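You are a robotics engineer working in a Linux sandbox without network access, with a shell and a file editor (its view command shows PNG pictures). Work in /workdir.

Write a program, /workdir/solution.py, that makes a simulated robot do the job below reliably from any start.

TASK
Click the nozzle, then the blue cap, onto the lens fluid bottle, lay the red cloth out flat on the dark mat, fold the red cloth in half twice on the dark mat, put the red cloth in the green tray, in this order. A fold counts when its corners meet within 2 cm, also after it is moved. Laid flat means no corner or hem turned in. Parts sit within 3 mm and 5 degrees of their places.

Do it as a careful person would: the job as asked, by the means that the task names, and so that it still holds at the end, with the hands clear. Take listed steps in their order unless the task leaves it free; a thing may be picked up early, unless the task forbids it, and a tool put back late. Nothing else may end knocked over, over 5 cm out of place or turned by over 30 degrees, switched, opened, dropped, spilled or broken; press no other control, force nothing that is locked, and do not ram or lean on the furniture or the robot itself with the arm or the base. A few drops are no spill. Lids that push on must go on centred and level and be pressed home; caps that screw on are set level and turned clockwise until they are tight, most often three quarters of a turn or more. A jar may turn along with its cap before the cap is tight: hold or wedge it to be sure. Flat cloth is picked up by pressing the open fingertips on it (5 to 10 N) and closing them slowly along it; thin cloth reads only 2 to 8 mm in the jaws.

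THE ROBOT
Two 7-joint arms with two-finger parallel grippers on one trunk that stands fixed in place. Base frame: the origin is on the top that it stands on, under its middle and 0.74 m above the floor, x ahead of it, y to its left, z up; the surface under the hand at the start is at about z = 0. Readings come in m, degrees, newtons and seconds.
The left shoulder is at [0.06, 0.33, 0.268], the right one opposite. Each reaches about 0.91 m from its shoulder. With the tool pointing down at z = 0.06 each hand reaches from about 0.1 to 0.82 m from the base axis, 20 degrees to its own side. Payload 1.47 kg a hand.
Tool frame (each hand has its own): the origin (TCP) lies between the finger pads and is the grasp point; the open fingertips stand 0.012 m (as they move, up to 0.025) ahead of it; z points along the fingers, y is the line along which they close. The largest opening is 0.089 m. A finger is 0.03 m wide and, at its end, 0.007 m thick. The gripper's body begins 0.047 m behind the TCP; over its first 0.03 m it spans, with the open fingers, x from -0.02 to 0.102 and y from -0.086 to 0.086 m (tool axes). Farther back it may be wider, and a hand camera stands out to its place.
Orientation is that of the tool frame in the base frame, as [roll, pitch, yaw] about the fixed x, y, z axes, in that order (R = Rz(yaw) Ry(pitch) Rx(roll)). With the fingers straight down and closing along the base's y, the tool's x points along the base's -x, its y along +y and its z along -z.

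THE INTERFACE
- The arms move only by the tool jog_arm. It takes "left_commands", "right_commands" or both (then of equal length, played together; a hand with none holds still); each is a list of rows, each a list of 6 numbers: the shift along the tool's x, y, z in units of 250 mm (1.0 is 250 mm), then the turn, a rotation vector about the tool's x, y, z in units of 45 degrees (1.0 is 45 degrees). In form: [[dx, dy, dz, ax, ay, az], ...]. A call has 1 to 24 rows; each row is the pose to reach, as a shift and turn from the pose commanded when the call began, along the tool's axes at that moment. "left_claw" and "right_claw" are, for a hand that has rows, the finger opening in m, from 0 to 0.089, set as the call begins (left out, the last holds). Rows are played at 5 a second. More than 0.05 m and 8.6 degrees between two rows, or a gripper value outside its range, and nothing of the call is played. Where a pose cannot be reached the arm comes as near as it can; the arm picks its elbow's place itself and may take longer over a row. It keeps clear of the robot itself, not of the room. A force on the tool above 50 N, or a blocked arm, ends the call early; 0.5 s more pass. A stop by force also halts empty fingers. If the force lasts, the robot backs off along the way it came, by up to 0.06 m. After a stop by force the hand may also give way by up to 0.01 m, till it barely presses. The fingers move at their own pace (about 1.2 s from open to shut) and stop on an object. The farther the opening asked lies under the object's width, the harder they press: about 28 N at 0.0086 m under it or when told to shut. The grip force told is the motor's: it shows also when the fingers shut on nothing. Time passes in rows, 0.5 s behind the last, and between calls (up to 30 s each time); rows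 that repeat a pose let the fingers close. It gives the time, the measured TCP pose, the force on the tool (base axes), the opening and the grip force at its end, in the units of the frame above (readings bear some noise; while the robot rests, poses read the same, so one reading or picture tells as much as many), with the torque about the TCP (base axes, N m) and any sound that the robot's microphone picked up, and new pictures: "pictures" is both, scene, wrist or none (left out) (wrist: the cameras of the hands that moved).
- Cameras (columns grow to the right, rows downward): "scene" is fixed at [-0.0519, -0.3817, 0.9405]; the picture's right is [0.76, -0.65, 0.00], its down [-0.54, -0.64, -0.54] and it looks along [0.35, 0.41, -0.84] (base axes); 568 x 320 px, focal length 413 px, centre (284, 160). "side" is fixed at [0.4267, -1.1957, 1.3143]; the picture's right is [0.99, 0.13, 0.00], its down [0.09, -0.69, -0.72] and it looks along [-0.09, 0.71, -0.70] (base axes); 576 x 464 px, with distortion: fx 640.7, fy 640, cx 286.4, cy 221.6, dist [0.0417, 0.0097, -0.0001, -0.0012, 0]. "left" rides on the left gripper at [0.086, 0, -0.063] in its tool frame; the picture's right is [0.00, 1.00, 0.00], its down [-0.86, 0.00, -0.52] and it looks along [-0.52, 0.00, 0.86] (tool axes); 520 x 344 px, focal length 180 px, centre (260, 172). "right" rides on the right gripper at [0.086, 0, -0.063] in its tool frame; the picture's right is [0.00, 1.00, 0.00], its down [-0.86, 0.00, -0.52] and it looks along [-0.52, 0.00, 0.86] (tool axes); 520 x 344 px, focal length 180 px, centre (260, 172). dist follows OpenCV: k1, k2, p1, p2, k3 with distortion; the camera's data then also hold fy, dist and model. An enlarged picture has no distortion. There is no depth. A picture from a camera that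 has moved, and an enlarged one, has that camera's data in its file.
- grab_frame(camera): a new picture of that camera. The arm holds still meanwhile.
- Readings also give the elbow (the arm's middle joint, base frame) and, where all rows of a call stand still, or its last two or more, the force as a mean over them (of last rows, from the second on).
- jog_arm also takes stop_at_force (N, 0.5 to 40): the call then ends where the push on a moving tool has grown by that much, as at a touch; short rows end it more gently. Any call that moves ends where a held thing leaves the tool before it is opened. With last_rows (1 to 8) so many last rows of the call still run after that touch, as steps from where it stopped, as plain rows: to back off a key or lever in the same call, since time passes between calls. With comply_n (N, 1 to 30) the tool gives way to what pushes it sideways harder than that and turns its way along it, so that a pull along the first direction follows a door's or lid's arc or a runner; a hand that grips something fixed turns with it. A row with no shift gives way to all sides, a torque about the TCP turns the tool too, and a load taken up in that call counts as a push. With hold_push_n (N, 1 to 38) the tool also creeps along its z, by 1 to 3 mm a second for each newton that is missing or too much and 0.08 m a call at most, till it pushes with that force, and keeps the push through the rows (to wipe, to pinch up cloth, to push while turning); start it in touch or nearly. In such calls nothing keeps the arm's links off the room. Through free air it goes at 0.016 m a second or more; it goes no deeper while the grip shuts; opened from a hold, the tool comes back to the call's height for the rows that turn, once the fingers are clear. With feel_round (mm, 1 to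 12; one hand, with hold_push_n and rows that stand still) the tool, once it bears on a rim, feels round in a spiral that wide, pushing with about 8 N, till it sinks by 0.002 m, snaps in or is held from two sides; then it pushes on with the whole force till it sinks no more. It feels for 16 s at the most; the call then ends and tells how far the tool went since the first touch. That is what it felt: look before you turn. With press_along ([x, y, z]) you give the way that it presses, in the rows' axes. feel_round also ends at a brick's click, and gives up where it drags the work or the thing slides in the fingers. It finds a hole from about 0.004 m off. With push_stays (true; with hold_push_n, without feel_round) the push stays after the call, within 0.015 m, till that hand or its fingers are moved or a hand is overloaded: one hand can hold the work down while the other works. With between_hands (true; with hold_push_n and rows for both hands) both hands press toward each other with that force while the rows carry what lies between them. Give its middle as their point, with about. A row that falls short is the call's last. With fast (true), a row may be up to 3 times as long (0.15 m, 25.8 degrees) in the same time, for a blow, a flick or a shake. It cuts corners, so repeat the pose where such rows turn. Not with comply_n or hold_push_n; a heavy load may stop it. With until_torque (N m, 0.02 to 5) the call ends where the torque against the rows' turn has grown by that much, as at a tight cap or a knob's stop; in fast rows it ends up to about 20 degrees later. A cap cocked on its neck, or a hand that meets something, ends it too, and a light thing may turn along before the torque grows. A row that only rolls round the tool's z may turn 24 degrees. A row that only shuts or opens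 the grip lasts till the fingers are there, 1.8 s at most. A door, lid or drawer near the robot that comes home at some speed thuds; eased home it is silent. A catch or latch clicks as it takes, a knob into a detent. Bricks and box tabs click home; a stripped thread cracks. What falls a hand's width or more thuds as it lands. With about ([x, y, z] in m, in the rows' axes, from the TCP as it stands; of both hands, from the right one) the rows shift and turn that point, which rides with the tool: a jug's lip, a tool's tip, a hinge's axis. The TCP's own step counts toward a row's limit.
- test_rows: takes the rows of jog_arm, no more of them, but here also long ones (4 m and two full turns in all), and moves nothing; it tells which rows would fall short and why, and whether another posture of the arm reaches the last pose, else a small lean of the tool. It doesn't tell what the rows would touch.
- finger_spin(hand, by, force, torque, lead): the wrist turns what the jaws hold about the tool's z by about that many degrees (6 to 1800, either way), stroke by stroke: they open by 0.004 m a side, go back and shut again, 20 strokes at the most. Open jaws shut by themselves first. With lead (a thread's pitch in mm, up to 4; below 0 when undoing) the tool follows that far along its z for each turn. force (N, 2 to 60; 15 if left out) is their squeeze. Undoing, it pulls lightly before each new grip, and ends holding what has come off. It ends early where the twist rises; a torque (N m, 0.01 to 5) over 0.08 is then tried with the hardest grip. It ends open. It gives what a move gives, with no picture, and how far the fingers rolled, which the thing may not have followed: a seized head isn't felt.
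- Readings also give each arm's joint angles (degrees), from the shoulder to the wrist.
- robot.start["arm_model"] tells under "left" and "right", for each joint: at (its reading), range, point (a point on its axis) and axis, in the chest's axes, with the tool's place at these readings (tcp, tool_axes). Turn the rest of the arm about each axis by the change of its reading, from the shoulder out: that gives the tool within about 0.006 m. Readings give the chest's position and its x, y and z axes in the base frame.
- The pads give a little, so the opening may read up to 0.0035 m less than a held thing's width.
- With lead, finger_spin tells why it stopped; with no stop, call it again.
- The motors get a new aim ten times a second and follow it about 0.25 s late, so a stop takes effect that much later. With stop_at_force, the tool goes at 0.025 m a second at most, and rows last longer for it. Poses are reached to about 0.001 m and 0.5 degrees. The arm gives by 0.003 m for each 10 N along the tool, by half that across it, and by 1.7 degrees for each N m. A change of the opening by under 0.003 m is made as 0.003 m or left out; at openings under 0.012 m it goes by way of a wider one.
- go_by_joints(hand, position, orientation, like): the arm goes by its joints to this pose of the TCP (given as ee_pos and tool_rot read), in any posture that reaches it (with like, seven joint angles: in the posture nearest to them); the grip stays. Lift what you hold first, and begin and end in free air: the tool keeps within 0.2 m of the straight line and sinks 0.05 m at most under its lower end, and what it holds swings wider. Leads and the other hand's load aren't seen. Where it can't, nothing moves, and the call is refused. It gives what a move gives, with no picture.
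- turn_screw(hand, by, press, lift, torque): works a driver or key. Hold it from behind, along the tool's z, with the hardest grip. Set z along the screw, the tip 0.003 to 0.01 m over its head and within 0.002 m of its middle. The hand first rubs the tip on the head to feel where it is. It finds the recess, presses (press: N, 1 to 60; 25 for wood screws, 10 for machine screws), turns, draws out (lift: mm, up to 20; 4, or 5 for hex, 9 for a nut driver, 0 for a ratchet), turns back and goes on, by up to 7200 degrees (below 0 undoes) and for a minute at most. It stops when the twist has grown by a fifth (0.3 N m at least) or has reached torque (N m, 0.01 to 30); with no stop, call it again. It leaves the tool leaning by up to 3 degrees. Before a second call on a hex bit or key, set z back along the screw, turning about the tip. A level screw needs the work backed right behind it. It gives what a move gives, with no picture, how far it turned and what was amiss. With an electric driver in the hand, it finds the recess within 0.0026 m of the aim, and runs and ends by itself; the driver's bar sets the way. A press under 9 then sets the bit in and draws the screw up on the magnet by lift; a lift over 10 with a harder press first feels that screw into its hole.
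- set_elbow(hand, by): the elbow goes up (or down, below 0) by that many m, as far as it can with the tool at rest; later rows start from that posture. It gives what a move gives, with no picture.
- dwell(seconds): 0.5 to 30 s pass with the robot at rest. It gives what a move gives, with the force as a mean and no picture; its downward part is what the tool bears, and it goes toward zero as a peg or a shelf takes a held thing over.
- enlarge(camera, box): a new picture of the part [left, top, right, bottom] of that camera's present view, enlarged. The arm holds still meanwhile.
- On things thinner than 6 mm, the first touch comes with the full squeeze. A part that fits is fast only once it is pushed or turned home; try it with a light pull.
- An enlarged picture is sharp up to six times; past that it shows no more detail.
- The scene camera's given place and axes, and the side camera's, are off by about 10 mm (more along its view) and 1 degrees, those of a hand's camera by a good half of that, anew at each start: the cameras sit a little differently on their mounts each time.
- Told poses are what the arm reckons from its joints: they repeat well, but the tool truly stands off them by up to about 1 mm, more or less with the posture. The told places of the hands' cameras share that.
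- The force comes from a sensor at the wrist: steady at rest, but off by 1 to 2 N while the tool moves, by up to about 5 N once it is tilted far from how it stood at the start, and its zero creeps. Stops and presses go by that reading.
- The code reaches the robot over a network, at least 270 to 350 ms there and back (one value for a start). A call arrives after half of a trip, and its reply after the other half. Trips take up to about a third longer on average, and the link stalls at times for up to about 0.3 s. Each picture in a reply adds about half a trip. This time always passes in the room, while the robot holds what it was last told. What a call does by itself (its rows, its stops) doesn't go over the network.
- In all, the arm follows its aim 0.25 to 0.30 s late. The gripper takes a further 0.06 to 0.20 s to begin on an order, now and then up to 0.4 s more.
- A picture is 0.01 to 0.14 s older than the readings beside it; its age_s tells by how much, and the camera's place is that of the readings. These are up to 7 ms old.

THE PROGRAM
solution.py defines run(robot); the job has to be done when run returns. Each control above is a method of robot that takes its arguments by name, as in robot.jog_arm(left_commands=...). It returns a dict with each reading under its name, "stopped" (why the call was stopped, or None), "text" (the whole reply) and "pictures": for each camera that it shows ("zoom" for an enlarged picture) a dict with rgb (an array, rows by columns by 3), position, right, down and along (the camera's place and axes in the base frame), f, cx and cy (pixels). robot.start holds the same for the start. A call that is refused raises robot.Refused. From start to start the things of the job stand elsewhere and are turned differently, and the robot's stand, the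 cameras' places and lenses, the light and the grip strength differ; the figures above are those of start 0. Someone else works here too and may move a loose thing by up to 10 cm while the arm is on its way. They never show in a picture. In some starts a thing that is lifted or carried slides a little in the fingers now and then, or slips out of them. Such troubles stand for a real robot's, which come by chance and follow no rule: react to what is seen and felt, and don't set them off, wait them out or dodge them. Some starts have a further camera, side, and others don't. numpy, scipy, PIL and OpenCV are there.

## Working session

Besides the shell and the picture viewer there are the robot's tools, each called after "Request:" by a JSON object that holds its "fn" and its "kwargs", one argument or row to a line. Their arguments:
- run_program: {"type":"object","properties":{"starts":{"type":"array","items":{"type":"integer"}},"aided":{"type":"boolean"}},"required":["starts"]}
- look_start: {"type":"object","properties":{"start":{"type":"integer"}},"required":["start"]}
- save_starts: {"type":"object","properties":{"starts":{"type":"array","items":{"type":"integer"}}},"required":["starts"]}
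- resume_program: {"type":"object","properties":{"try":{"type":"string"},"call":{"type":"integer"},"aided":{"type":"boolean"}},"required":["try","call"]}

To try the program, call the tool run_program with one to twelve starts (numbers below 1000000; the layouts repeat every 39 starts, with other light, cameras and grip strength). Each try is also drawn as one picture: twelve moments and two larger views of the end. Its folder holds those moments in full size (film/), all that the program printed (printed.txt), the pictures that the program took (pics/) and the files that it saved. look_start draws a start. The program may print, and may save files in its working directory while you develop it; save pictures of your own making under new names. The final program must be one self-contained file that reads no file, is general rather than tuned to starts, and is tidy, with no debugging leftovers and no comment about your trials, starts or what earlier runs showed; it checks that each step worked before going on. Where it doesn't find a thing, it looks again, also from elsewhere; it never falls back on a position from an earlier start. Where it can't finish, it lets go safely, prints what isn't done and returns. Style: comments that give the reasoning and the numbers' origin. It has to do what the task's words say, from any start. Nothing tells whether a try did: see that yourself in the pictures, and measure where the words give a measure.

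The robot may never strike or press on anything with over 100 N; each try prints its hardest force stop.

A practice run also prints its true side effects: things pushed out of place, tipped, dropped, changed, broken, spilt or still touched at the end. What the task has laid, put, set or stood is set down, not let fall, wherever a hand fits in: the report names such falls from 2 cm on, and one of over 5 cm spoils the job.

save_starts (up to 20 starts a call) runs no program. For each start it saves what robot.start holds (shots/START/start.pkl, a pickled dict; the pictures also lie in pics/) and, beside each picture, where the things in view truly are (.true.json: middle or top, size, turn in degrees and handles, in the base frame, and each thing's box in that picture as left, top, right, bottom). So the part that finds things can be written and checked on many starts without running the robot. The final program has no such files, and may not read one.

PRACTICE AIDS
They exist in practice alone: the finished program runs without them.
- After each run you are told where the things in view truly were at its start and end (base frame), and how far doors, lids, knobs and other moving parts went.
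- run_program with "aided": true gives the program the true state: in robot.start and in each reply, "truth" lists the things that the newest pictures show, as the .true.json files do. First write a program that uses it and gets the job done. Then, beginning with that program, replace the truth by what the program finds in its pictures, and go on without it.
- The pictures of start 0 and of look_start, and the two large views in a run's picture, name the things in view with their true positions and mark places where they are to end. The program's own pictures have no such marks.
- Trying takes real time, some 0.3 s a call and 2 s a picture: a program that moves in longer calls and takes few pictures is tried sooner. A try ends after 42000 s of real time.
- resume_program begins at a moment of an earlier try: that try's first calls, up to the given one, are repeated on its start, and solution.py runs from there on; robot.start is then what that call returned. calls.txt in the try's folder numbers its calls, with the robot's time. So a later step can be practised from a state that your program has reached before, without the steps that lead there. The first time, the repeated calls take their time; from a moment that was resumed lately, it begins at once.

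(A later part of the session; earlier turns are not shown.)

```bash
cd /workdir && ls && wc -l dev/*.py && cat build.sh
```

```text
__pycache__
build.sh
dev
pics
runs
shots
solution.py
start0
tools
views
   62 dev/clothsee.py
   40 dev/devtools.py
   23 dev/e1.py
   24 dev/e2.py
   24 dev/e3.py
   18 dev/e4.py
   92 dev/lib0.py
  203 dev/motion.py
    3 dev/r6.py
    9 dev/r7.py
   54 dev/space.py
  207 dev/vision.py
   37 dev/x1.py
   18 dev/x2.py
   34 dev/x3.py
   56 dev/x4.py
  133 dev/x5.py
  110 dev/x6.py
   69 dev/x7.py
   34 dev/xbase.py
 1250 total
#!/bin/sh
cd /workdir; f=""; for p in "$@"; do f="$f dev/$p.py"; done; cat $f > solution.py; python3 -m py_compile solution.py
```

```bash
cd /workdir && cat dev/motion.py
```

```text
import cv2
import numpy as np
from scipy import ndimage, optimize
from scipy.spatial.transform import Rotation

HANDS = ("left", "right")
OTHER = {"left": "right", "right": "left"}
SHOULDER = {"left": np.array([0.06, 0.33, 0.268]), "right": np.array([0.06, -0.33, 0.268])}
ROW_TIME = 0.2      # rows are played at 5 a second
MAX_ROWS = 24       # rows in one call
OPEN = 0.089        # largest opening of the jaws


class Failed(Exception):
    """A step did not work; the message says which."""


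def unit(v):
    v = np.asarray(v, float)
    return v / max(np.linalg.norm(v), 1e-12)


def dist(a, b):
    return float(np.linalg.norm(np.subtract(a, b)))


def azimuth(v):
    return float(np.degrees(np.arctan2(v[1], v[0])))


def heading(degrees):
    return np.array([np.cos(np.radians(degrees)), np.sin(np.radians(degrees))])


def left_of(v):
    return np.array([-v[1], v[0]])


def wrap(degrees, period=360.0):
    return (degrees + period / 2) % period - period / 2


class Pose:
    """A pose of the tool: the TCP, the azimuth of the camera's side (yaw), and a lean.

    The yaw is not wrapped, so it also says which way round the wrist has to turn. The lean is a
    level vector, in degrees, toward which the fingers point away from straight down.
    """

    def __init__(self, xy, z, yaw, lean=(0.0, 0.0)):
        self.p = np.array([xy[0], xy[1], z], float)
        self.yaw = float(yaw)
        self.lean = np.array(lean, float)

    @property
    def xy(self):
        return self.p[:2]

    @property
    def z(self):
        return self.p[2]

    @property
    def R(self):
        tip = Rotation.from_rotvec([self.lean[1], -self.lean[0], 0.0], degrees=True)
        return (tip * Rotation.from_euler("xyz", [180, 0, self.yaw], degrees=True)).as_matrix()

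    @staticmethod
    def from_matrix(p, R, yaw_near):
        lean = unit(R[:2, 2]) * np.degrees(np.arccos(np.clip(-R[2, 2], -1, 1)))
        upright = Rotation.from_rotvec([-lean[1], lean[0], 0.0], degrees=True).as_matrix() @ R
        return Pose(p, p[2], yaw_near + wrap(azimuth(upright[:, 0]) - yaw_near), lean)

    def but(self, xy=None, z=None, yaw=None, lean=None):
        return Pose(self.xy if xy is None else xy, self.z if z is None else z,
                    self.yaw if yaw is None else yaw, self.lean if lean is None else lean)

    def toward(self, other, t):
        p = self.p + (other.p - self.p) * t
        return Pose(p, p[2], self.yaw + (other.yaw - self.yaw) * t,
                    self.lean + (other.lean - self.lean) * t)


def arm_azimuth(hand, xy):
    return azimuth(np.asarray(xy)[:2] - SHOULDER[hand][:2])


def arm_radius(hand, xy):
    return dist(np.asarray(xy)[:2], SHOULDER[hand][:2])


def wrist_yaw(hand, xy, yaw, period=360.0):
    """The equal of this yaw that leaves the last joint nearest the middle of its range."""
    middle = arm_azimuth(hand, xy)
    return middle + wrap(yaw - middle, period)


def stretch(hand, pose):
    """Distance from shoulder to wrist centre (arm model: 0.247 m up the tool, 0.076 m inward)."""
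    along = pose.R[:, 2]
    flange = pose.p - 0.247 * along - SHOULDER[hand]
    return float(np.linalg.norm(flange - 0.076 * unit(flange - along * (flange @ along))))


def within_reach(hand, pose):
    """The pose, leant outward as far as the arm needs (it spans 0.649 m; 0.62 leaves some bend)."""
    outward = heading(arm_azimuth(hand, pose.xy))
    for lean in range(0, 70, 2):
        leant = pose.but(lean=pose.lean + outward * lean)
        if stretch(hand, leant) < 0.62:
            break
    return leant


class Arms:
    """The robot's two arms, moved in base coordinates."""

    def __init__(self, robot):
        self.robot = robot
        self.reading = robot.start
        self.aim = {hand: self.measured(hand) for hand in HANDS}
        self.pushed = set()

    def note(self, reply):
        if "left_ee_pos" in reply:
            self.reading = reply
        return reply

    def measured(self, hand):
        p = np.array(self.reading[hand + "_ee_pos"], float)
        R = Rotation.from_euler("xyz", self.reading[hand + "_tool_rot"], degrees=True).as_matrix()
        # The last joint tells which turn the wrist is on; the two arms are mirror images.
        joint = self.reading[hand + "_joint angles"][6]
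        return Pose.from_matrix(p, R, arm_azimuth(hand, p) + (joint if hand == "left" else -joint))

    def opening(self, hand):
        return self.reading[hand + "_grip_width"]

    def force(self, hand):
        return np.array(self.reading[hand + "_contact_force"], float)

    def rows(self, hand, poses):
        p, R = self.aim[hand].p, self.aim[hand].R
        return [[*map(float, R.T @ (pose.p - p) / 0.25),
                 *map(float, Rotation.from_matrix(R.T @ pose.R).as_rotvec(degrees=True) / 45)]
                for pose in poses]

    def play(self, paths, claw=None, **options):
        """Play equally long lists of poses, one a row. True if they were all reached."""
        for first in range(0, len(next(iter(paths.values()))), MAX_ROWS):
            call = dict(options)
            for hand, path in paths.items():
                call[hand + "_commands"] = self.rows(hand, path[first:first + MAX_ROWS])
                if claw is not None and first == 0:
                    call[hand + "_claw"] = float(claw[hand] if isinstance(claw, dict) else claw)
            reply = self.note(self.robot.jog_arm(**call))
            cut = bool(reply["stopped"]) or "out of reach" in reply["text"]
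            for hand, path in paths.items():
                # A held push leaves the commanded pose deeper than the tool, by an untold amount;
                # the two agree again once the tool has been moved into free air.
                last = path[first:first + MAX_ROWS][-1]
                if "hold_push_n" in options:
                    self.pushed.add(hand)
                    last = self.measured(hand)
                elif hand in self.pushed and last.z > self.aim[hand].z + 0.01:
                    self.pushed.remove(hand)
                    last = self.measured(hand)
                self.aim[hand] = self.measured(hand) if cut else last
            if cut:
                return False
        return True

    def move(self, goals, speed=0.22, turn=40.0, rest=0, **options):
        """Go through poses (a pose or a list for each hand) in straight lines, the hands in step."""
        goals = {hand: goal if isinstance(goal, list) else [goal] for hand, goal in goals.items()}
        paths = {hand: [self.aim[hand]] for hand in goals}
        for leg in zip(*goals.values()):
            starts = [path[-1] for path in paths.values()]
            seconds = max(max(dist(a.p, b.p) / speed, (abs(a.yaw - b.yaw) + dist(a.lean, b.lean)) / turn)
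                          for a, b in zip(starts, leg))
            count = max(1, int(np.ceil(seconds / ROW_TIME)))
            for path, a, b in zip(paths.values(), starts, leg):
                path += [a.toward(b, step / count) for step in range(1, count + 1)]
        return self.play({hand: path[1:] + path[-1:] * rest for hand, path in paths.items()}, **options)

    def swing(self, hand, pose):
        """Go through free air by the joints, to the posture with the elbow straight up.

        Left to themselves over many moves, the elbows wander outward until they meet a wall.
        """
        side = 1 if hand == "right" else -1
        bearing, radius = arm_azimuth(hand, pose.xy), arm_radius(hand, pose.xy)
        # Shoulder, elbow and wrist pitch need only be rough; these hold for a hand held high.
        like = [side * bearing, 170 * (radius - 0.47), 0, 195 - 190 * radius, 0, 75, side * (bearing - pose.yaw)]
        turn = Rotation.from_matrix(pose.R).as_euler("xyz", degrees=True)
        reply = self.note(self.robot.go_by_joints(hand=hand, position=pose.p.tolist(), orientation=turn.tolist(),
                                                  like=[float(angle) for angle in like]))
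        self.aim[hand] = self.measured(hand)
        self.pushed.discard(hand)
        return not reply["stopped"]

    def stay(self, hands, rows=1, **options):
        return self.play({hand: [self.aim[hand]] * rows for hand in hands}, **options)
```

```bash
cd /workdir && cat dev/vision.py
```

```text
CAMERA_IN_TOOL = np.array([0.086, 0.0, -0.063])


class Picture:
    """A picture and its camera; the mount's error (turn, then shift, in camera axes) is taken out."""

    def __init__(self, data, mount=np.zeros(6)):
        self.data = data
        self.rgb = data["rgb"]
        told = np.stack([data["right"], data["down"], data["along"]], axis=1).astype(float)
        told = Rotation.from_matrix(told).as_matrix()
        self.axes = told @ Rotation.from_rotvec(mount[:3]).as_matrix()
        self.position = np.asarray(data["position"], float) + told @ mount[3:]
        self.f = float(data["f"])
        # The told centre counts from the picture's edge, array indices from the first pixel's middle.
        self.centre = np.array([data["cx"], data["cy"]], float) - 0.5

    def project(self, points):
        local = (np.asarray(points, float) - self.position) @ self.axes
        return self.centre + self.f * local[..., :2] / np.maximum(local[..., 2:], 1e-4)

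    def ray(self, pixels):
        flat = (np.asarray(pixels, float) - self.centre) / self.f
        return np.concatenate([flat, np.ones_like(flat[..., :1])], axis=-1) @ self.axes.T

    def on_plane(self, pixels, z):
        """Where the rays of these pixels meet the level plane at height z (x and y)."""
        ray = self.ray(pixels)
        return self.position[:2] + ray[..., :2] * (z - self.position[2]) / ray[..., 2:]

    def shows(self, pixels, margin=1):
        height, width = self.rgb.shape[:2]
        return ((pixels[..., 0] >= margin) & (pixels[..., 0] <= width - 1 - margin)
                & (pixels[..., 1] >= margin) & (pixels[..., 1] <= height - 1 - margin))

    def clear_of_fingers(self, pixels):
        """False for the wedge low in a hand camera's view that the open fingers can cover."""
        flat = (pixels - self.centre) / self.f
        u, v = np.abs(flat[..., 0]), flat[..., 1]
        return (v < 0.19) | ((u < 0.33) & (v < 0.6))

    def sample(self, pixels):
        """Colours (floats) at these pixels; black outside the picture."""
        shape = pixels.shape[:-1]
        flat = pixels.reshape(-1, 2)
        planes = [ndimage.map_coordinates(self.rgb[..., k], [flat[:, 1], flat[:, 0]], order=1, output=float)
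                  for k in range(3)]
        return np.stack(planes, axis=-1).reshape(*shape, 3)


def at_height(xy, z):
    xy = np.asarray(xy, float)
    return np.concatenate([xy, np.full_like(xy[..., :1], z)], axis=-1)


class Plan:
    """A picture redrawn as seen from straight above, for things at height z; columns run along x."""

    def __init__(self, picture, low, high, step, z=0.0):
        self.low, self.step = np.asarray(low, float), step
        x, y = np.meshgrid(np.arange(low[0], high[0], step), np.arange(low[1], high[1], step))
        pixels = picture.project(at_height(np.stack([x, y], axis=-1), z))
        self.seen = picture.shows(pixels) & picture.clear_of_fingers(pixels)
        self.rgb = cv2.remap(picture.rgb.astype(np.float32), pixels.astype(np.float32), None, cv2.INTER_LINEAR)

    def place(self, cells):
        return self.low + np.asarray(cells, float) * self.step

    def cell(self, xy):
        return (np.asarray(xy, float) - self.low) / self.step


def camera_over(hand, xy, height, yaw, lean=15.0):
    """The pose that puts the hand's camera over xy.

    The camera looks 31 degrees toward the fingers; with a lean of 15 degrees it sees about 29
    degrees to either side of straight down before the picture ends or the fingers begin.
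    """
    pose = Pose(xy, height, wrist_yaw(hand, xy, yaw), heading(yaw) * lean)
    p = pose.p - pose.R @ CAMERA_IN_TOOL
    return pose.but(xy=p, z=p[2])


class Rectangle:
    """A rectangle on the table: its middle, the azimuth of its first axis and its two sizes."""

    def __init__(self, middle, yaw, size):
        self.middle, self.yaw, self.size = np.array(middle, float), float(yaw), np.array(size, float)
        self.axes = np.array([heading(yaw), heading(yaw + 90)])

    @staticmethod
    def around(points):
        middle, size, yaw = cv2.minAreaRect((np.asarray(points) * 1000).astype(np.float32))
        quarter_turns = round(yaw / 90)
        return Rectangle(np.array(middle) / 1000, yaw - 90 * quarter_turns,
                         np.roll(size, quarter_turns) / 1000)

    def corners(self):
        """Counterclockwise."""
        return self.middle + np.array([[1, 1], [-1, 1], [-1, -1], [1, -1]]) * self.size / 2 @ self.axes

    def outside(self, xy):
        """How far a point lies outside (below 0: inside)."""
        over = np.abs((np.asarray(xy) - self.middle) @ self.axes.T) - self.size / 2
        return np.linalg.norm(np.maximum(over, 0), axis=-1) + np.minimum(over.max(axis=-1), 0)


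def warmth(rgb):
    """Red against blue, free of brightness: about 0.1 on the wooden table, below 0 on the mat."""
    return (rgb[..., 0] - rgb[..., 2]) / (rgb.sum(axis=-1) + 10)


def greenness(rgb):
    return (rgb[..., 1] - np.maximum(rgb[..., 0], rgb[..., 2])) / (rgb.sum(axis=-1) + 10)


def redness(rgb):
    return (rgb[..., 0] - np.maximum(rgb[..., 1], rgb[..., 2])) / (rgb.sum(axis=-1) + 10)


def disc(radius):
    return cv2.getStructuringElement(cv2.MORPH_ELLIPSE, (2 * radius + 1, 2 * radius + 1))


def blobs(mask):
    """The connected parts of a mask, the largest first."""
    count, labels, stats, _ = cv2.connectedComponentsWithStats(mask.astype(np.uint8), connectivity=4)
    for label in 1 + np.argsort(-stats[1:, cv2.CC_STAT_AREA]):
        yield labels == label


def outline(mask):
    contours, _ = cv2.findContours(mask.astype(np.uint8), cv2.RETR_EXTERNAL, cv2.CHAIN_APPROX_NONE)
    return max(contours, key=len)[:, 0].astype(float)


def find_mat(pictures):
    """The mat, roughly: the largest patch in front of the robot that is both dark and cool."""
    plans = [Plan(picture, (0.05, -0.35), (0.75, 0.65), 0.004) for picture in pictures]
    votes = np.zeros(plans[0].seen.shape)
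    for plan in plans:
        rgb = cv2.GaussianBlur(plan.rgb, (0, 0), 1)
        plain = plan.seen & (greenness(rgb) < 0.05) & (redness(rgb) < 0.15)
        level = np.clip(128 + 500 * warmth(rgb), 0, 255).astype(np.uint8)
        cool = level <= cv2.threshold(level[plain], 0, 255, cv2.THRESH_OTSU)[0]
        dark = rgb.mean(axis=-1) < 1.8 * np.median(rgb.mean(axis=-1)[plain & cool])
        votes += np.where(plain & cool & dark, 1, -1) * plan.seen
    patch = next(blobs(cv2.morphologyEx((votes > 0).astype(np.uint8), cv2.MORPH_OPEN, disc(5))), None)
    if patch is None or patch.sum() * 0.004 ** 2 < 0.08:
        return None
    return Rectangle.around(plans[0].place(outline(patch)))


def mat_edge_pixels(picture, mat, reach):
    """Pixels on the mat's four edges, searched up to `reach` to either side of where they should be."""
    corners, pixels, sides = mat.corners(), [], []
    offsets = np.arange(-reach - 0.008, reach + 0.008, 0.0005)
    for side in range(4):
        a, b = corners[side], corners[(side + 1) % 4]
        outward = -left_of(unit(b - a))
        for share in np.linspace(0.04, 0.96, 36):
            line = picture.project(at_height(a + (b - a) * share + offsets[:, None] * outward, 0.0))
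            if not np.all(picture.shows(line, 3) & picture.clear_of_fingers(line)):
                continue
            rgb = picture.sample(line)
            inner, outer = rgb[:8].mean(axis=0), rgb[-8:].mean(axis=0)
            if not 0.08 < warmth(outer) - warmth(inner) < 0.3 or outer.sum() < 1.15 * inner.sum():
                continue
            # The edge is where the colour has gone half the way from the mat's to the table's.
            part = (rgb - inner) @ (outer - inner) / np.sum((outer - inner) ** 2)
            k = int(np.argmax(part > 0.5))
            if np.abs(rgb - inner - part[:, None] * (outer - inner)).max() > 0.2 * np.linalg.norm(outer - inner) \
                    or part[k:].min() < 0.45 or k == 0:
                continue
            pixels.append(line[k - 1] + (line[k] - line[k - 1]) * (0.5 - part[k - 1]) / (part[k] - part[k - 1]))
            sides.append(side)
    return np.reshape(pixels, (-1, 2)), np.array(sides, int)


def calibrate(views, mat):
    """Fit both hand cameras' mount errors, and the mat, to the mat's edges in (hand, picture) views.

    Seen with the wrist turned different ways, the edges only agree when the mounts are right.
    """
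    def unpack(x):
        return {"left": x[:6], "right": x[6:12]}, Rectangle(x[12:14], np.degrees(x[14]), x[15:17])

    def residuals(x, edges):
        mounts, rectangle = unpack(x)
        # The mounts are told to be good to some 0.6 degrees and 6 mm.
        parts = [x[:12] / np.tile([0.01, 0.01, 0.01, 0.006, 0.006, 0.006], 2)]
        for (hand, data), (pixels, sides) in zip(views, edges):
            ends = Picture(data, mounts[hand]).project(at_height(rectangle.corners(), 0.0))
            along = np.roll(ends, -1, axis=0) - ends
            across = along[:, ::-1] * [1, -1] / np.linalg.norm(along, axis=1, keepdims=True)
            parts.append(np.sum((pixels - ends[sides]) * across[sides], axis=1) / 0.4)
        return np.concatenate(parts)

    x = np.concatenate([np.zeros(12), mat.middle, [np.radians(mat.yaw)], mat.size])
    for reach in (0.025, 0.008, 0.003):
        mounts, mat = unpack(x)
        edges = [mat_edge_pixels(Picture(data, mounts[hand]), mat, reach) for hand, data in views]
        fit = optimize.least_squares(residuals, x, args=(edges,), loss="soft_l1", x_scale=0.01)
        x = fit.x
    mounts, mat = unpack(x)
    return mounts, mat, float(np.median(np.abs(fit.fun[12:])) * 0.4), [len(sides) for _, sides in edges]
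```

```bash
cd /workdir && cat dev/space.py dev/clothsee.py dev/devtools.py dev/xbase.py
```

```text
def body(hand, pose):
    """Balls (x, y, z, radius) that cover the arm at this pose, with its elbow up.

    The hand's sizes are those told for the gripper and its camera; upper arm (0.298 m) and forearm
    (0.351 m) come from the arm model.
    """
    R, shoulder = pose.R, SHOULDER[hand]
    own = np.array([[0, 0, 0.005, 0.025], [0, 0.055, -0.055, 0.032], [0, -0.055, -0.055, 0.032],
                    [0.075, 0.025, -0.075, 0.035], [0.075, -0.025, -0.075, 0.035],
                    [0, 0, -0.09, 0.05], [0, 0, -0.14, 0.05], [0, 0, -0.19, 0.05], [0, 0, -0.25, 0.055]])
    flange = pose.p - 0.247 * R[:, 2] - shoulder
    wrist = flange - 0.076 * unit(flange - R[:, 2] * (flange @ R[:, 2]))
    span = np.linalg.norm(wrist)
    along = (0.298 ** 2 - 0.351 ** 2 + span ** 2) / (2 * span)
    up = unit(np.array([0, 0, span ** 2]) - wrist * wrist[2])
    elbow = wrist / span * along + up * np.sqrt(max(0.298 ** 2 - along ** 2, 0))
    links = np.vstack([np.linspace(wrist, elbow, 7), np.linspace(elbow, 0 * elbow, 6)[1:]]) + shoulder
    return np.vstack([np.c_[pose.p + own[:, :3] @ R.T, own[:, 3]], np.c_[links, np.full(len(links), 0.06)]])


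def gap(balls, others):
    between = np.linalg.norm(balls[:, None, :3] - others[None, :, :3], axis=2)
    return float((between - balls[:, None, 3] - others[None, :, 3]).min())


def post(xy, height, radius):
    return np.array([[xy[0], xy[1], z, radius] for z in np.arange(0, height + 0.001, radius)])


class Room:
    """What is known of the table: the mat, the tray and the places of the small things."""

    def __init__(self):
        self.mat = self.tray = None
        self.things = {}

    def margin(self, poses):
        """The least room, in m, that the hands at these poses have; below 0 they can't be there."""
        balls = {hand: body(hand, pose) for hand, pose in poses.items()}
        room = [gap(*balls.values())] if len(balls) == 2 else []
        for hand, pose in poses.items():
            own = balls[hand]
            room += [0.64 - stretch(hand, pose) + 0.01, arm_radius(hand, pose.xy) - 0.16,
                     (168 - abs(pose.yaw - arm_azimuth(hand, pose.xy))) / 1000,
                     # Window and wall stand close behind the mat: stay within 8 cm of its far edge.
                     self.mat.middle[0] + self.mat.size[0] / 2 + 0.08 - (own[:, 0] + own[:, 3]).max(),
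                     gap(own[:9], np.vstack([post((0, 0), 0.6, 0.035), post(SHOULDER[hand], 0.27, 0.065)]))]
            if "bottle" in self.things:
                room.append(gap(own, post(self.things["bottle"], 0.08, 0.026)) - 0.01)
            if pose.z < 0.055:
                room.append(self.tray.outside(pose.xy) - 0.025)
        return min(room)

SIDE = 0.30     # the cloth is a square of about this side


class Tip:
    """A point where the cloth's outline turns outward sharply."""

    def __init__(self, shape, index):
        line, count = shape.line, len(shape.line)
        self.index = index
        fits = []
        for way in (1, -1):
            arm = line[(index + way * np.arange(3, 15)) % count]
            middle = arm.mean(axis=0)
            _, spread, axes = np.linalg.svd(arm - middle)
            fits.append((middle, axes[0] * np.sign(axes[0] @ (arm[-1] - arm[0])), spread[1] / np.sqrt(len(arm))))
        (p, a, bend_a), (q, b, bend_b) = fits
        self.arms = (a, b)
        self.angle = float(np.degrees(np.arccos(np.clip(a @ b, -1, 1))))
        self.inward = unit(a + b + 0.01 * left_of(a - b))
        self.xy = line[index]
        apex = p + a * np.linalg.lstsq(np.c_[a, -b], q - p, rcond=None)[0][0]
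        self.blunt = dist(apex, self.xy)
        self.bend = max(bend_a, bend_b)
        if self.blunt < 0.005:
            self.xy = apex


class Shape:
    """The cloth as one picture shows it from above."""

    def __init__(self, plan, mask):
        self.plan, self.mask = plan, mask
        self.area = mask.sum() * plan.step ** 2
        self.middle = plan.place(np.argwhere(mask).mean(axis=0)[::-1])
        raw = ndimage.gaussian_filter1d(plan.place(outline(mask)), 1.2, axis=0, mode="wrap")
        if cv2.contourArea(raw.astype(np.float32), oriented=True) < 0:
            raw = raw[::-1]
        raw = np.vstack([raw, raw[:1]])
        run = np.r_[0, np.cumsum(np.linalg.norm(np.diff(raw, axis=0), axis=1))]
        # The outline runs counterclockwise with a point every 2 mm.
        self.line = np.stack([np.interp(np.arange(0, run[-1], 0.002), run, raw[:, k]) for k in (0, 1)], axis=1)
        ahead, behind = np.roll(self.line, -7, axis=0) - self.line, self.line - np.roll(self.line, 7, axis=0)
        turn = np.degrees(np.arctan2(behind[:, 0] * ahead[:, 1] - behind[:, 1] * ahead[:, 0],
                                     np.sum(behind * ahead, axis=1)))
        peaks = (turn > 35) & (turn == ndimage.maximum_filter1d(turn, 15, mode="wrap"))
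        self.tips = [Tip(self, index) for index in np.flatnonzero(peaks)]

    def depth(self, xy):
        """How far inside the outline a point lies (below 0: outside)."""
        return cv2.pointPolygonTest((self.line * 1000).astype(np.float32), tuple(np.asarray(xy) * 1000.0), True) / 1000


def find_cloth(picture, around, reach=0.3, step=0.001, z=0.002):
    """The largest red patch near a place, or None."""
    plan = Plan(picture, np.asarray(around) - reach, np.asarray(around) + reach, step, z)
    red = redness(cv2.GaussianBlur(plan.rgb, (0, 0), 0.7)) * plan.seen
    core = next(blobs(cv2.morphologyEx((red > 0.2).astype(np.uint8), cv2.MORPH_OPEN, disc(2))), None)
    if core is None or core.sum() * step ** 2 < 0.004:
        return None
    mask = next(m for m in blobs(red > 0.5 * np.median(red[core])) if (m & core).any())
    return Shape(plan, ndimage.binary_fill_holes(mask))

# ---------------------------------------------------------------- dev only
import time, json, pickle, traceback
np.set_printoptions(precision=4, suppress=True, linewidth=200)
_LOG=open('log.txt','w'); _T0=time.time()
def LOG(*a): print(*a,file=_LOG,flush=True)
def extra(r):
    return ' / '.join(l for l in r['text'].split('\n') if not l.startswith(('time','left_','right_','chest')) and 'joints allow' not in l)
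class Spy:
    """wraps robot: logs each call, keeps truth"""
    def __init__(s,robot):
        s._r=robot; s.start=robot.start; s.Refused=robot.Refused; s.truth={}; s.n=0; s._t(robot.start)
    def _t(s,r):
        for t in r.get('truth') or []: s.truth[t['name']]=t
    def __getattr__(s,name):
        f=getattr(s._r,name)
        def g(**kw):
            r=f(**kw); s._t(r); s.n+=1
            if name in ('jog_arm','go_by_joints','dwell','set_elbow'):
                hs=[h for h in HANDS if h+'_commands' in kw or kw.get('hand')==h] or HANDS
                o={k:v for k,v in kw.items() if not k.endswith('commands') and k not in ('like','orientation','position')}
                LOG(f"  #{s.n} {name} t{r['time']} real{time.time()-_T0:.0f}",o,*[f"| {h[0]} n{len(kw.get(h+'_commands',[]))} {r[h+'_ee_pos']} F{r[h+'_contact_force']} w{r[h+'_grip_width']} g{r[h+'_grasp_force']} J{[round(j) for j in r[h+'_joint angles']]}" for h in hs],extra(r)[:260])
            return r
        return g
def truecloth(a,tag=''):
    a.note(a.robot.grab_frame(camera='scene')) if 'red cloth' not in a.robot.truth or tag!='nopic' else None
    t=a.robot.truth['red cloth']; LOG(tag,'CLOTH',t['own_corners'],'open',t['lies_open'],'top',t['top_z']); return np.array(t['own_corners'])
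def project(pic,P):
    d=np.asarray(P,float)-pic['position']; z=d@pic['along']
    return np.stack([pic['cx']+pic['f']*(d@pic['right'])/z, pic['cy']+pic['f']*(d@pic['down'])/z],-1)
def snap(a,cam,P=None,zoom=1,name=None):
    pic=a.note(a.robot.grab_frame(camera=cam))['pictures'][cam]
    if P is not None:
        u,v=project(pic,P); H,W=pic['rgb'].shape[:2]; w,h=W/zoom,H/zoom
        l=np.clip(u-w/2,0,W-w); t=np.clip(v-h/2,0,H-h)
        pic=a.robot.enlarge(camera=cam,box=[int(l),int(t),int(l+w),int(t+h)])['pictures']['zoom']
    if name: cv2.imwrite(f'v_{name}.png',pic['rgb'][:,:,::-1])
    return pic
def variant(robot):
    return int(abs(robot.start['right_ee_pos'][0]*1e4+robot.start['left_ee_pos'][1]*1e4))
PARK={'left':Pose((0.25,0.50),0.30,-20),'right':Pose((0.33,-0.25),0.28,0)}
FAST=dict(speed=0.3,turn=80,fast=True,rest=2)
rng=np.random.default_rng(0); DATA=[]
def frame(a,h,mount): return Picture(a.note(a.robot.grab_frame(camera=h))['pictures'][h],mount)
def zoom(a,h,pic,pts,mount,pad=8):
    px=pic.project(pts); lo=np.maximum(px.min(0)-pad,0); hi=np.minimum(px.max(0)+pad,[520,344])
    return Picture(a.robot.enlarge(camera=h,box=[int(lo[0]),int(lo[1]),int(hi[0]),int(hi[1])])['pictures']['zoom'],mount)
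def survey(a):
    pics=[]
    def shot(h,xy,z,yaw):
        a.move({h:camera_over(h,xy,z,yaw)},**FAST); pics.append((h,a.note(a.robot.grab_frame(camera=h))['pictures'][h]))
    shot('right',(0.36,0.0),0.36,-80); shot('right',(0.26,-0.03),0.40,10); shot('right',(0.28,0.03),0.42,100)
    a.move({'right':PARK['right']},**FAST)
    shot('left',(0.38,0.18),0.45,0); shot('left',(0.36,0.12),0.36,-100); shot('left',(0.38,0.25),0.40,90)
    a.move({'left':PARK['left']},**FAST)
    mat=find_mat([Picture(p) for _,p in pics]); m,mat,res,_=calibrate(pics,mat); return m,mat
class X: pass
def look(a,S,h,c,tag):
    goal={h:camera_over(h,c,0.42,arm_azimuth(h,c)+(20 if h=='left' else -20))}
    a.move({'left':a.aim['left'].but(z=max(0.2,a.aim['left'].z)),OTHER[h]:PARK[OTHER[h]]} if h=='left' else {'left':PARK['left']},claw=OPEN,**FAST); a.move(goal,claw=OPEN,**FAST)
    pic=frame(a,h,S.m[h]); t=a.robot.truth['red cloth']; sh=find_cloth(pic,c,0.35,0.002)
    z=zoom(a,h,pic,at_height(sh.line,0.002),S.m[h]); sh=find_cloth(z,sh.middle,0.26)
    C=np.array(t['own_corners'])
    for tip in sh.tips:
        d=np.linalg.norm(C[:,:2]-tip.xy,axis=1); tip.k=int(np.argmin(d)) if d.min()<0.011 else None
    LOG('LOOK',tag,z.rgb.shape,'area %.2f'%(sh.area/SIDE**2),'open',t['lies_open'],'top',t['top_z'],C.tolist(),[(tp.k,round(tp.angle)) for tp in sh.tips])
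    DATA.append(dict(tag=tag,pic=z.data,mount=S.m[h],truth=t,mid=sh.middle)); pickle.dump(DATA,open('data.pkl','wb'))
    im=np.ascontiguousarray(np.clip(sh.plan.rgb,0,255).astype(np.uint8)[:,:,::-1])
    for q in C: cv2.circle(im,tuple(sh.plan.cell(q[:2]).astype(int)),3,(0,255,255),-1)
    sh.im=im; sh.tag=tag; sh.C=C; sh.open=t['lies_open']; cv2.imwrite(f'v_{tag}.png',im[::-1])
    return sh
def mark(sh,pts):
    for p in pts: cv2.circle(sh.im,tuple(sh.plan.cell(p).astype(int)),8,(255,255,0),2)
    cv2.imwrite(f'v_{sh.tag}.png',sh.im[::-1])
```

```bash
cd /workdir && cat dev/x6.py dev/r6.py
```

```text
def pinch(a,S,h,P,tag='',op=0.045,F=None,lift=0.05):
    F=F or S.F
    a.move({h:P.but(z=0.05)},claw=op)
    a.move({h:P.but(z=0.01)},speed=0.025,stop_at_force=3); z0=a.aim[h].z; st=lambda:(a.opening(h),a.reading[h+'_grasp_force'])
    a.stay([h],2,claw=0.0055,hold_push_n=F); r0=st()
    a.stay([h],1,claw=0.0); r1=st()
    a.move({h:a.aim[h].but(z=lift)},speed=0.1,rest=1); r2=st()
    LOG('PINCH',h,'F',F,tag,'z0 %.4f'%z0,r0,r1,r2)
    return r2[0]>0.0004 and r2[1]>2
def grip_for(tip,toward):
    """(xy, azimuth of ridge pointing outward)"""
    if 72<tip.angle<108:
        e1,e2=sorted(tip.arms,key=lambda e:-e@toward)
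        return tip.xy+e2*0.030+e1*0.012, azimuth(-e1)
    s=0.027/np.tan(np.radians(np.clip(tip.angle,60,100)/2))+0.004
    return tip.xy+tip.inward*s, azimuth(-tip.inward)
def line_poses(mid,phi,w,z,yaws):
    return {h:within_reach(h,Pose(np.array(mid)+s*heading(phi)*w/2,z,yaws[h])) for h,s in (('left',1),('right',-1))}
def plan_pair(room,sh,A,B,S):
    best=None
    for L,R in ((A,B),(B,A)):
        tips={'left':L,'right':R}; G={h:grip_for(tips[h],unit(tips[OTHER[h]].xy-tips[h].xy)) for h in HANDS}; g={h:G[h][0] for h in HANDS}
        phi=90+wrap(azimuth(g['left']-g['right'])-90); w=dist(*g.values()); mid=(g['left']+g['right'])/2
        if abs(phi-90)>115: continue
        way=1 if (mid-sh.middle)@heading(phi-90)>-0.02 else -1
        hang=np.array([0.225 if way>0 else room.mat.middle[0]+0.205,S.C[1]])
        for fl in (0,180):
          for fr in (0,180):
            yaws={h:wrist_yaw(h,g[h],G[h][1]+f) for h,f in (('left',fl),('right',fr))}
            P={h:within_reach(h,Pose(g[h],0.026,yaws[h])) for h in HANDS}
            if max(np.linalg.norm(p.lean) for p in P.values())>12: continue
            m=room.margin(P); end={h:np.clip(yaws[h]+90-phi,*( (-150,140) if h=='left' else (-105,190))) for h in HANDS}
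            path=[]
            for t in np.linspace(0,1,5):
                path.append(line_poses(mid+(hang-mid)*t,phi+(90-phi)*t,w,0.14+0.24*min(1,t*2),{h:yaws[h]+(end[h]-yaws[h])*t for h in HANDS}))
                m=min(m,room.margin(path[-1]))
            sc=min(m,0.015)-0.00003*abs(phi-90)-0.002*(fl+fr)/180
            if m>0.002 and (best is None or sc>best[0]): best=(sc,P,tips,path,end,hang,way)
    return best
def release(a,hs,S,mode=0,out=None):
    if mode==0: a.stay(hs,claw=0.055)
    else:
        a.stay(hs,2,hold_push_n=5)
        if mode==1: a.stay(hs,2,claw=0.055,hold_push_n=5)
        else: a.move({h:a.aim[h].but(xy=a.aim[h].xy+out*0.025) for h in hs},speed=0.03,rest=1,claw=0.055,hold_push_n=5)
    a.move({h:a.aim[h].but(z=0.14) for h in hs},speed=0.15,rest=1)
def fetch(a,S,room,sh,h,tip):
    g,yaw=grip_for(tip,heading(rng.random()*360)); mark(sh,[g]); opts=[within_reach(h,Pose(g,0.026,wrist_yaw(h,g,yaw+f))) for f in (0,180)]
    P=max(opts,key=lambda p:min(room.margin({h:p}),0.03)-abs(p.yaw-arm_azimuth(h,g))*1e-5)
    a.move({h:P.but(z=0.15)})
    if not pinch(a,S,h,P,f'true {tip.k} ang {tip.angle:.0f}'): return release(a,[h],S)
    lay_one(a,S,h)
def lay_one(a,S,h):
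    P=a.aim[h].but(lean=(0,0)); d=heading(-80 if h=='right' else 80); st=S.C-d*0.19+(-0.03,0.03)
    a.move({h:[within_reach(h,p) for p in (P.but(z=0.25),P.but(z=0.48),P.but(xy=(P.xy+st)/2,z=0.48),P.but(xy=st,z=0.46))]},rest=5)
    a.move({h:[within_reach(h,P.but(xy=st+d*x,z=z)) for x,z in ((0.01,0.40),(0.33,0.06),(0.35,0.04))]},speed=0.15)
    release(a,[h],S)
def spread(a,S,room,sh,plan):
    _,P,tips,path,end,mid,way=plan; mark(sh,[p.xy for p in P.values()])
    a.move({'left':P['left'].but(z=0.15)},**FAST); a.move({'right':P['right'].but(z=0.15)},**FAST)
    ok={h:pinch(a,S,h,P[h],f'true {tips[h].k} ang {tips[h].angle:.0f}') for h in HANDS}
    if not all(ok.values()): return release(a,HANDS,S)
    a.move({h:[p[h] for p in path] for h in HANDS})
    a.move(line_poses(mid,90,0.42,0.38,end),speed=0.025,stop_at_force=2)
    w=dist(a.aim['left'].xy,a.aim['right'].xy); f=a.force('left'); w-=0.005
    held=[h for h in HANDS if a.opening(h)>0.0004]
    if len(held)==1:
        o=OTHER[held[0]]; a.move({o:PARK[o]}); LOG('LOST',o); return lay_one(a,S,held[0])
    a.move(line_poses(mid,90,w,0.38,end),rest=5); snap(a,'scene'); C=np.array(a.robot.truth['red cloth']['own_corners'])
    mode=int(rng.integers(3))
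    LOG('TAUT %.3f'%w,'way',way,'mode',mode,[(h,a.opening(h),int(np.argmin(np.linalg.norm(C-a.aim[h].p+(0,0,0.02),axis=1))),float(np.linalg.norm(C-a.aim[h].p+(0,0,0.02),axis=1).min().round(3))) for h in HANDS])
    x1=room.mat.middle[0]+0.17 if way>0 else max(room.mat.middle[0]-0.15,0.25); y=S.C[1]+max(0,w/2-0.14)
    path=[line_poses([x,y],90,w,z,end) for x,z in ((mid[0]+way*0.02,0.31),(x1-way*0.05,0.07),(x1,0.045),(x1-way*0.005,0.029))]
    a.move({h:[p[h] for p in path] for h in HANDS},speed=0.15)
    release(a,HANDS,S,mode if w<0.3 else 0,np.array([way,0]))
    sh.note=f'w{w:.2f} way{way} m{mode}'; cv2.putText(sh.im,sh.note,(150,30),0,1.0,(255,255,255),2,bottomLeftOrigin=True); mark(sh,[])
def setup(robot):
    global rng
    a=Arms(Spy(robot)); T=a.robot.truth; S=X(); v=variant(robot); rng=np.random.default_rng(v)
    S.F=(6,9)[v%2]; LOG('PARAM',S.F)
    a.move(PARK,**FAST); S.m,mat=survey(a)
    room=Room(); room.mat=mat; room.tray=Rectangle(T['green tray']['centre'][:2],T['green tray']['yaw'],(0.222,0.222)); room.things['bottle']=np.array(T['lens fluid bottle']['centre'][:2])
    y=max(mat.middle[1]-0.06,0.1)
    while min(room.tray.outside(np.array([[mat.middle[0]+x,y-0.15] for x in np.linspace(-0.15,0.22,9)])))<0.035: y+=0.01
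    S.C=np.array([mat.middle[0]+0.0,y]); LOG('C',S.C); pickle.dump((S.m,mat.middle,mat.yaw,mat.size,S.C),open('calib.pkl','wb'))
    return a,S,room
def flatten(a,S,room,n=6):
    T=a.robot.truth
    for it in range(n):
        snap(a,'scene'); c=np.array(T['red cloth']['centre'][:2]); h='right' if c[1]<room.mat.middle[1]-0.28 else 'left'
        if h=='left': c=(c+S.C)/2
        sh=look(a,S,h,c,f'{it}')
        if sh.open>0.97: LOG('FLAT at call',a.robot.n); return sh
        one=lambda t:(t.k is not None)*(1.0-(t.k is not None and sh.C[t.k,2]>0.004)*0.3)-min(abs(t.angle-90)/60,0.5)-t.blunt*20+rng.random()*0.1
        if h=='right': fetch(a,S,room,sh,'right',max([t for t in sh.tips if arm_radius('right',t.xy)>0.2],key=one)); continue
        pairs=[]
        for i,A in enumerate(sh.tips):
            for B in sh.tips[:i]:
                d=dist(A.xy,B.xy)
                if d<0.15: continue
                adj=A.k is not None and B.k is not None and (A.k-B.k)%2==1
                pairs.append((one(A)+one(B)+adj*1.5+min(d,0.3)*4,A,B))
        for sc,A,B in sorted(pairs,key=lambda p:-p[0])[:6]:
            plan=plan_pair(room,sh,A,B,S); LOG('PAIR',round(sc,2),A.k,B.k,'d %.2f'%dist(A.xy,B.xy),plan and round(plan[0],3))
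            if plan: spread(a,S,room,sh,plan); break
        else:
            tip=max(sh.tips,key=one); h='left' if arm_radius('left',tip.xy)>0.21 else 'right'
            if h=='right': a.move({'left':PARK['left']},**FAST)
            fetch(a,S,room,sh,h,tip)
    return look(a,S,'left',S.C,f'{n}')
def run(robot):
    a,S,room=setup(robot)
    flatten(a,S,room,7)
```

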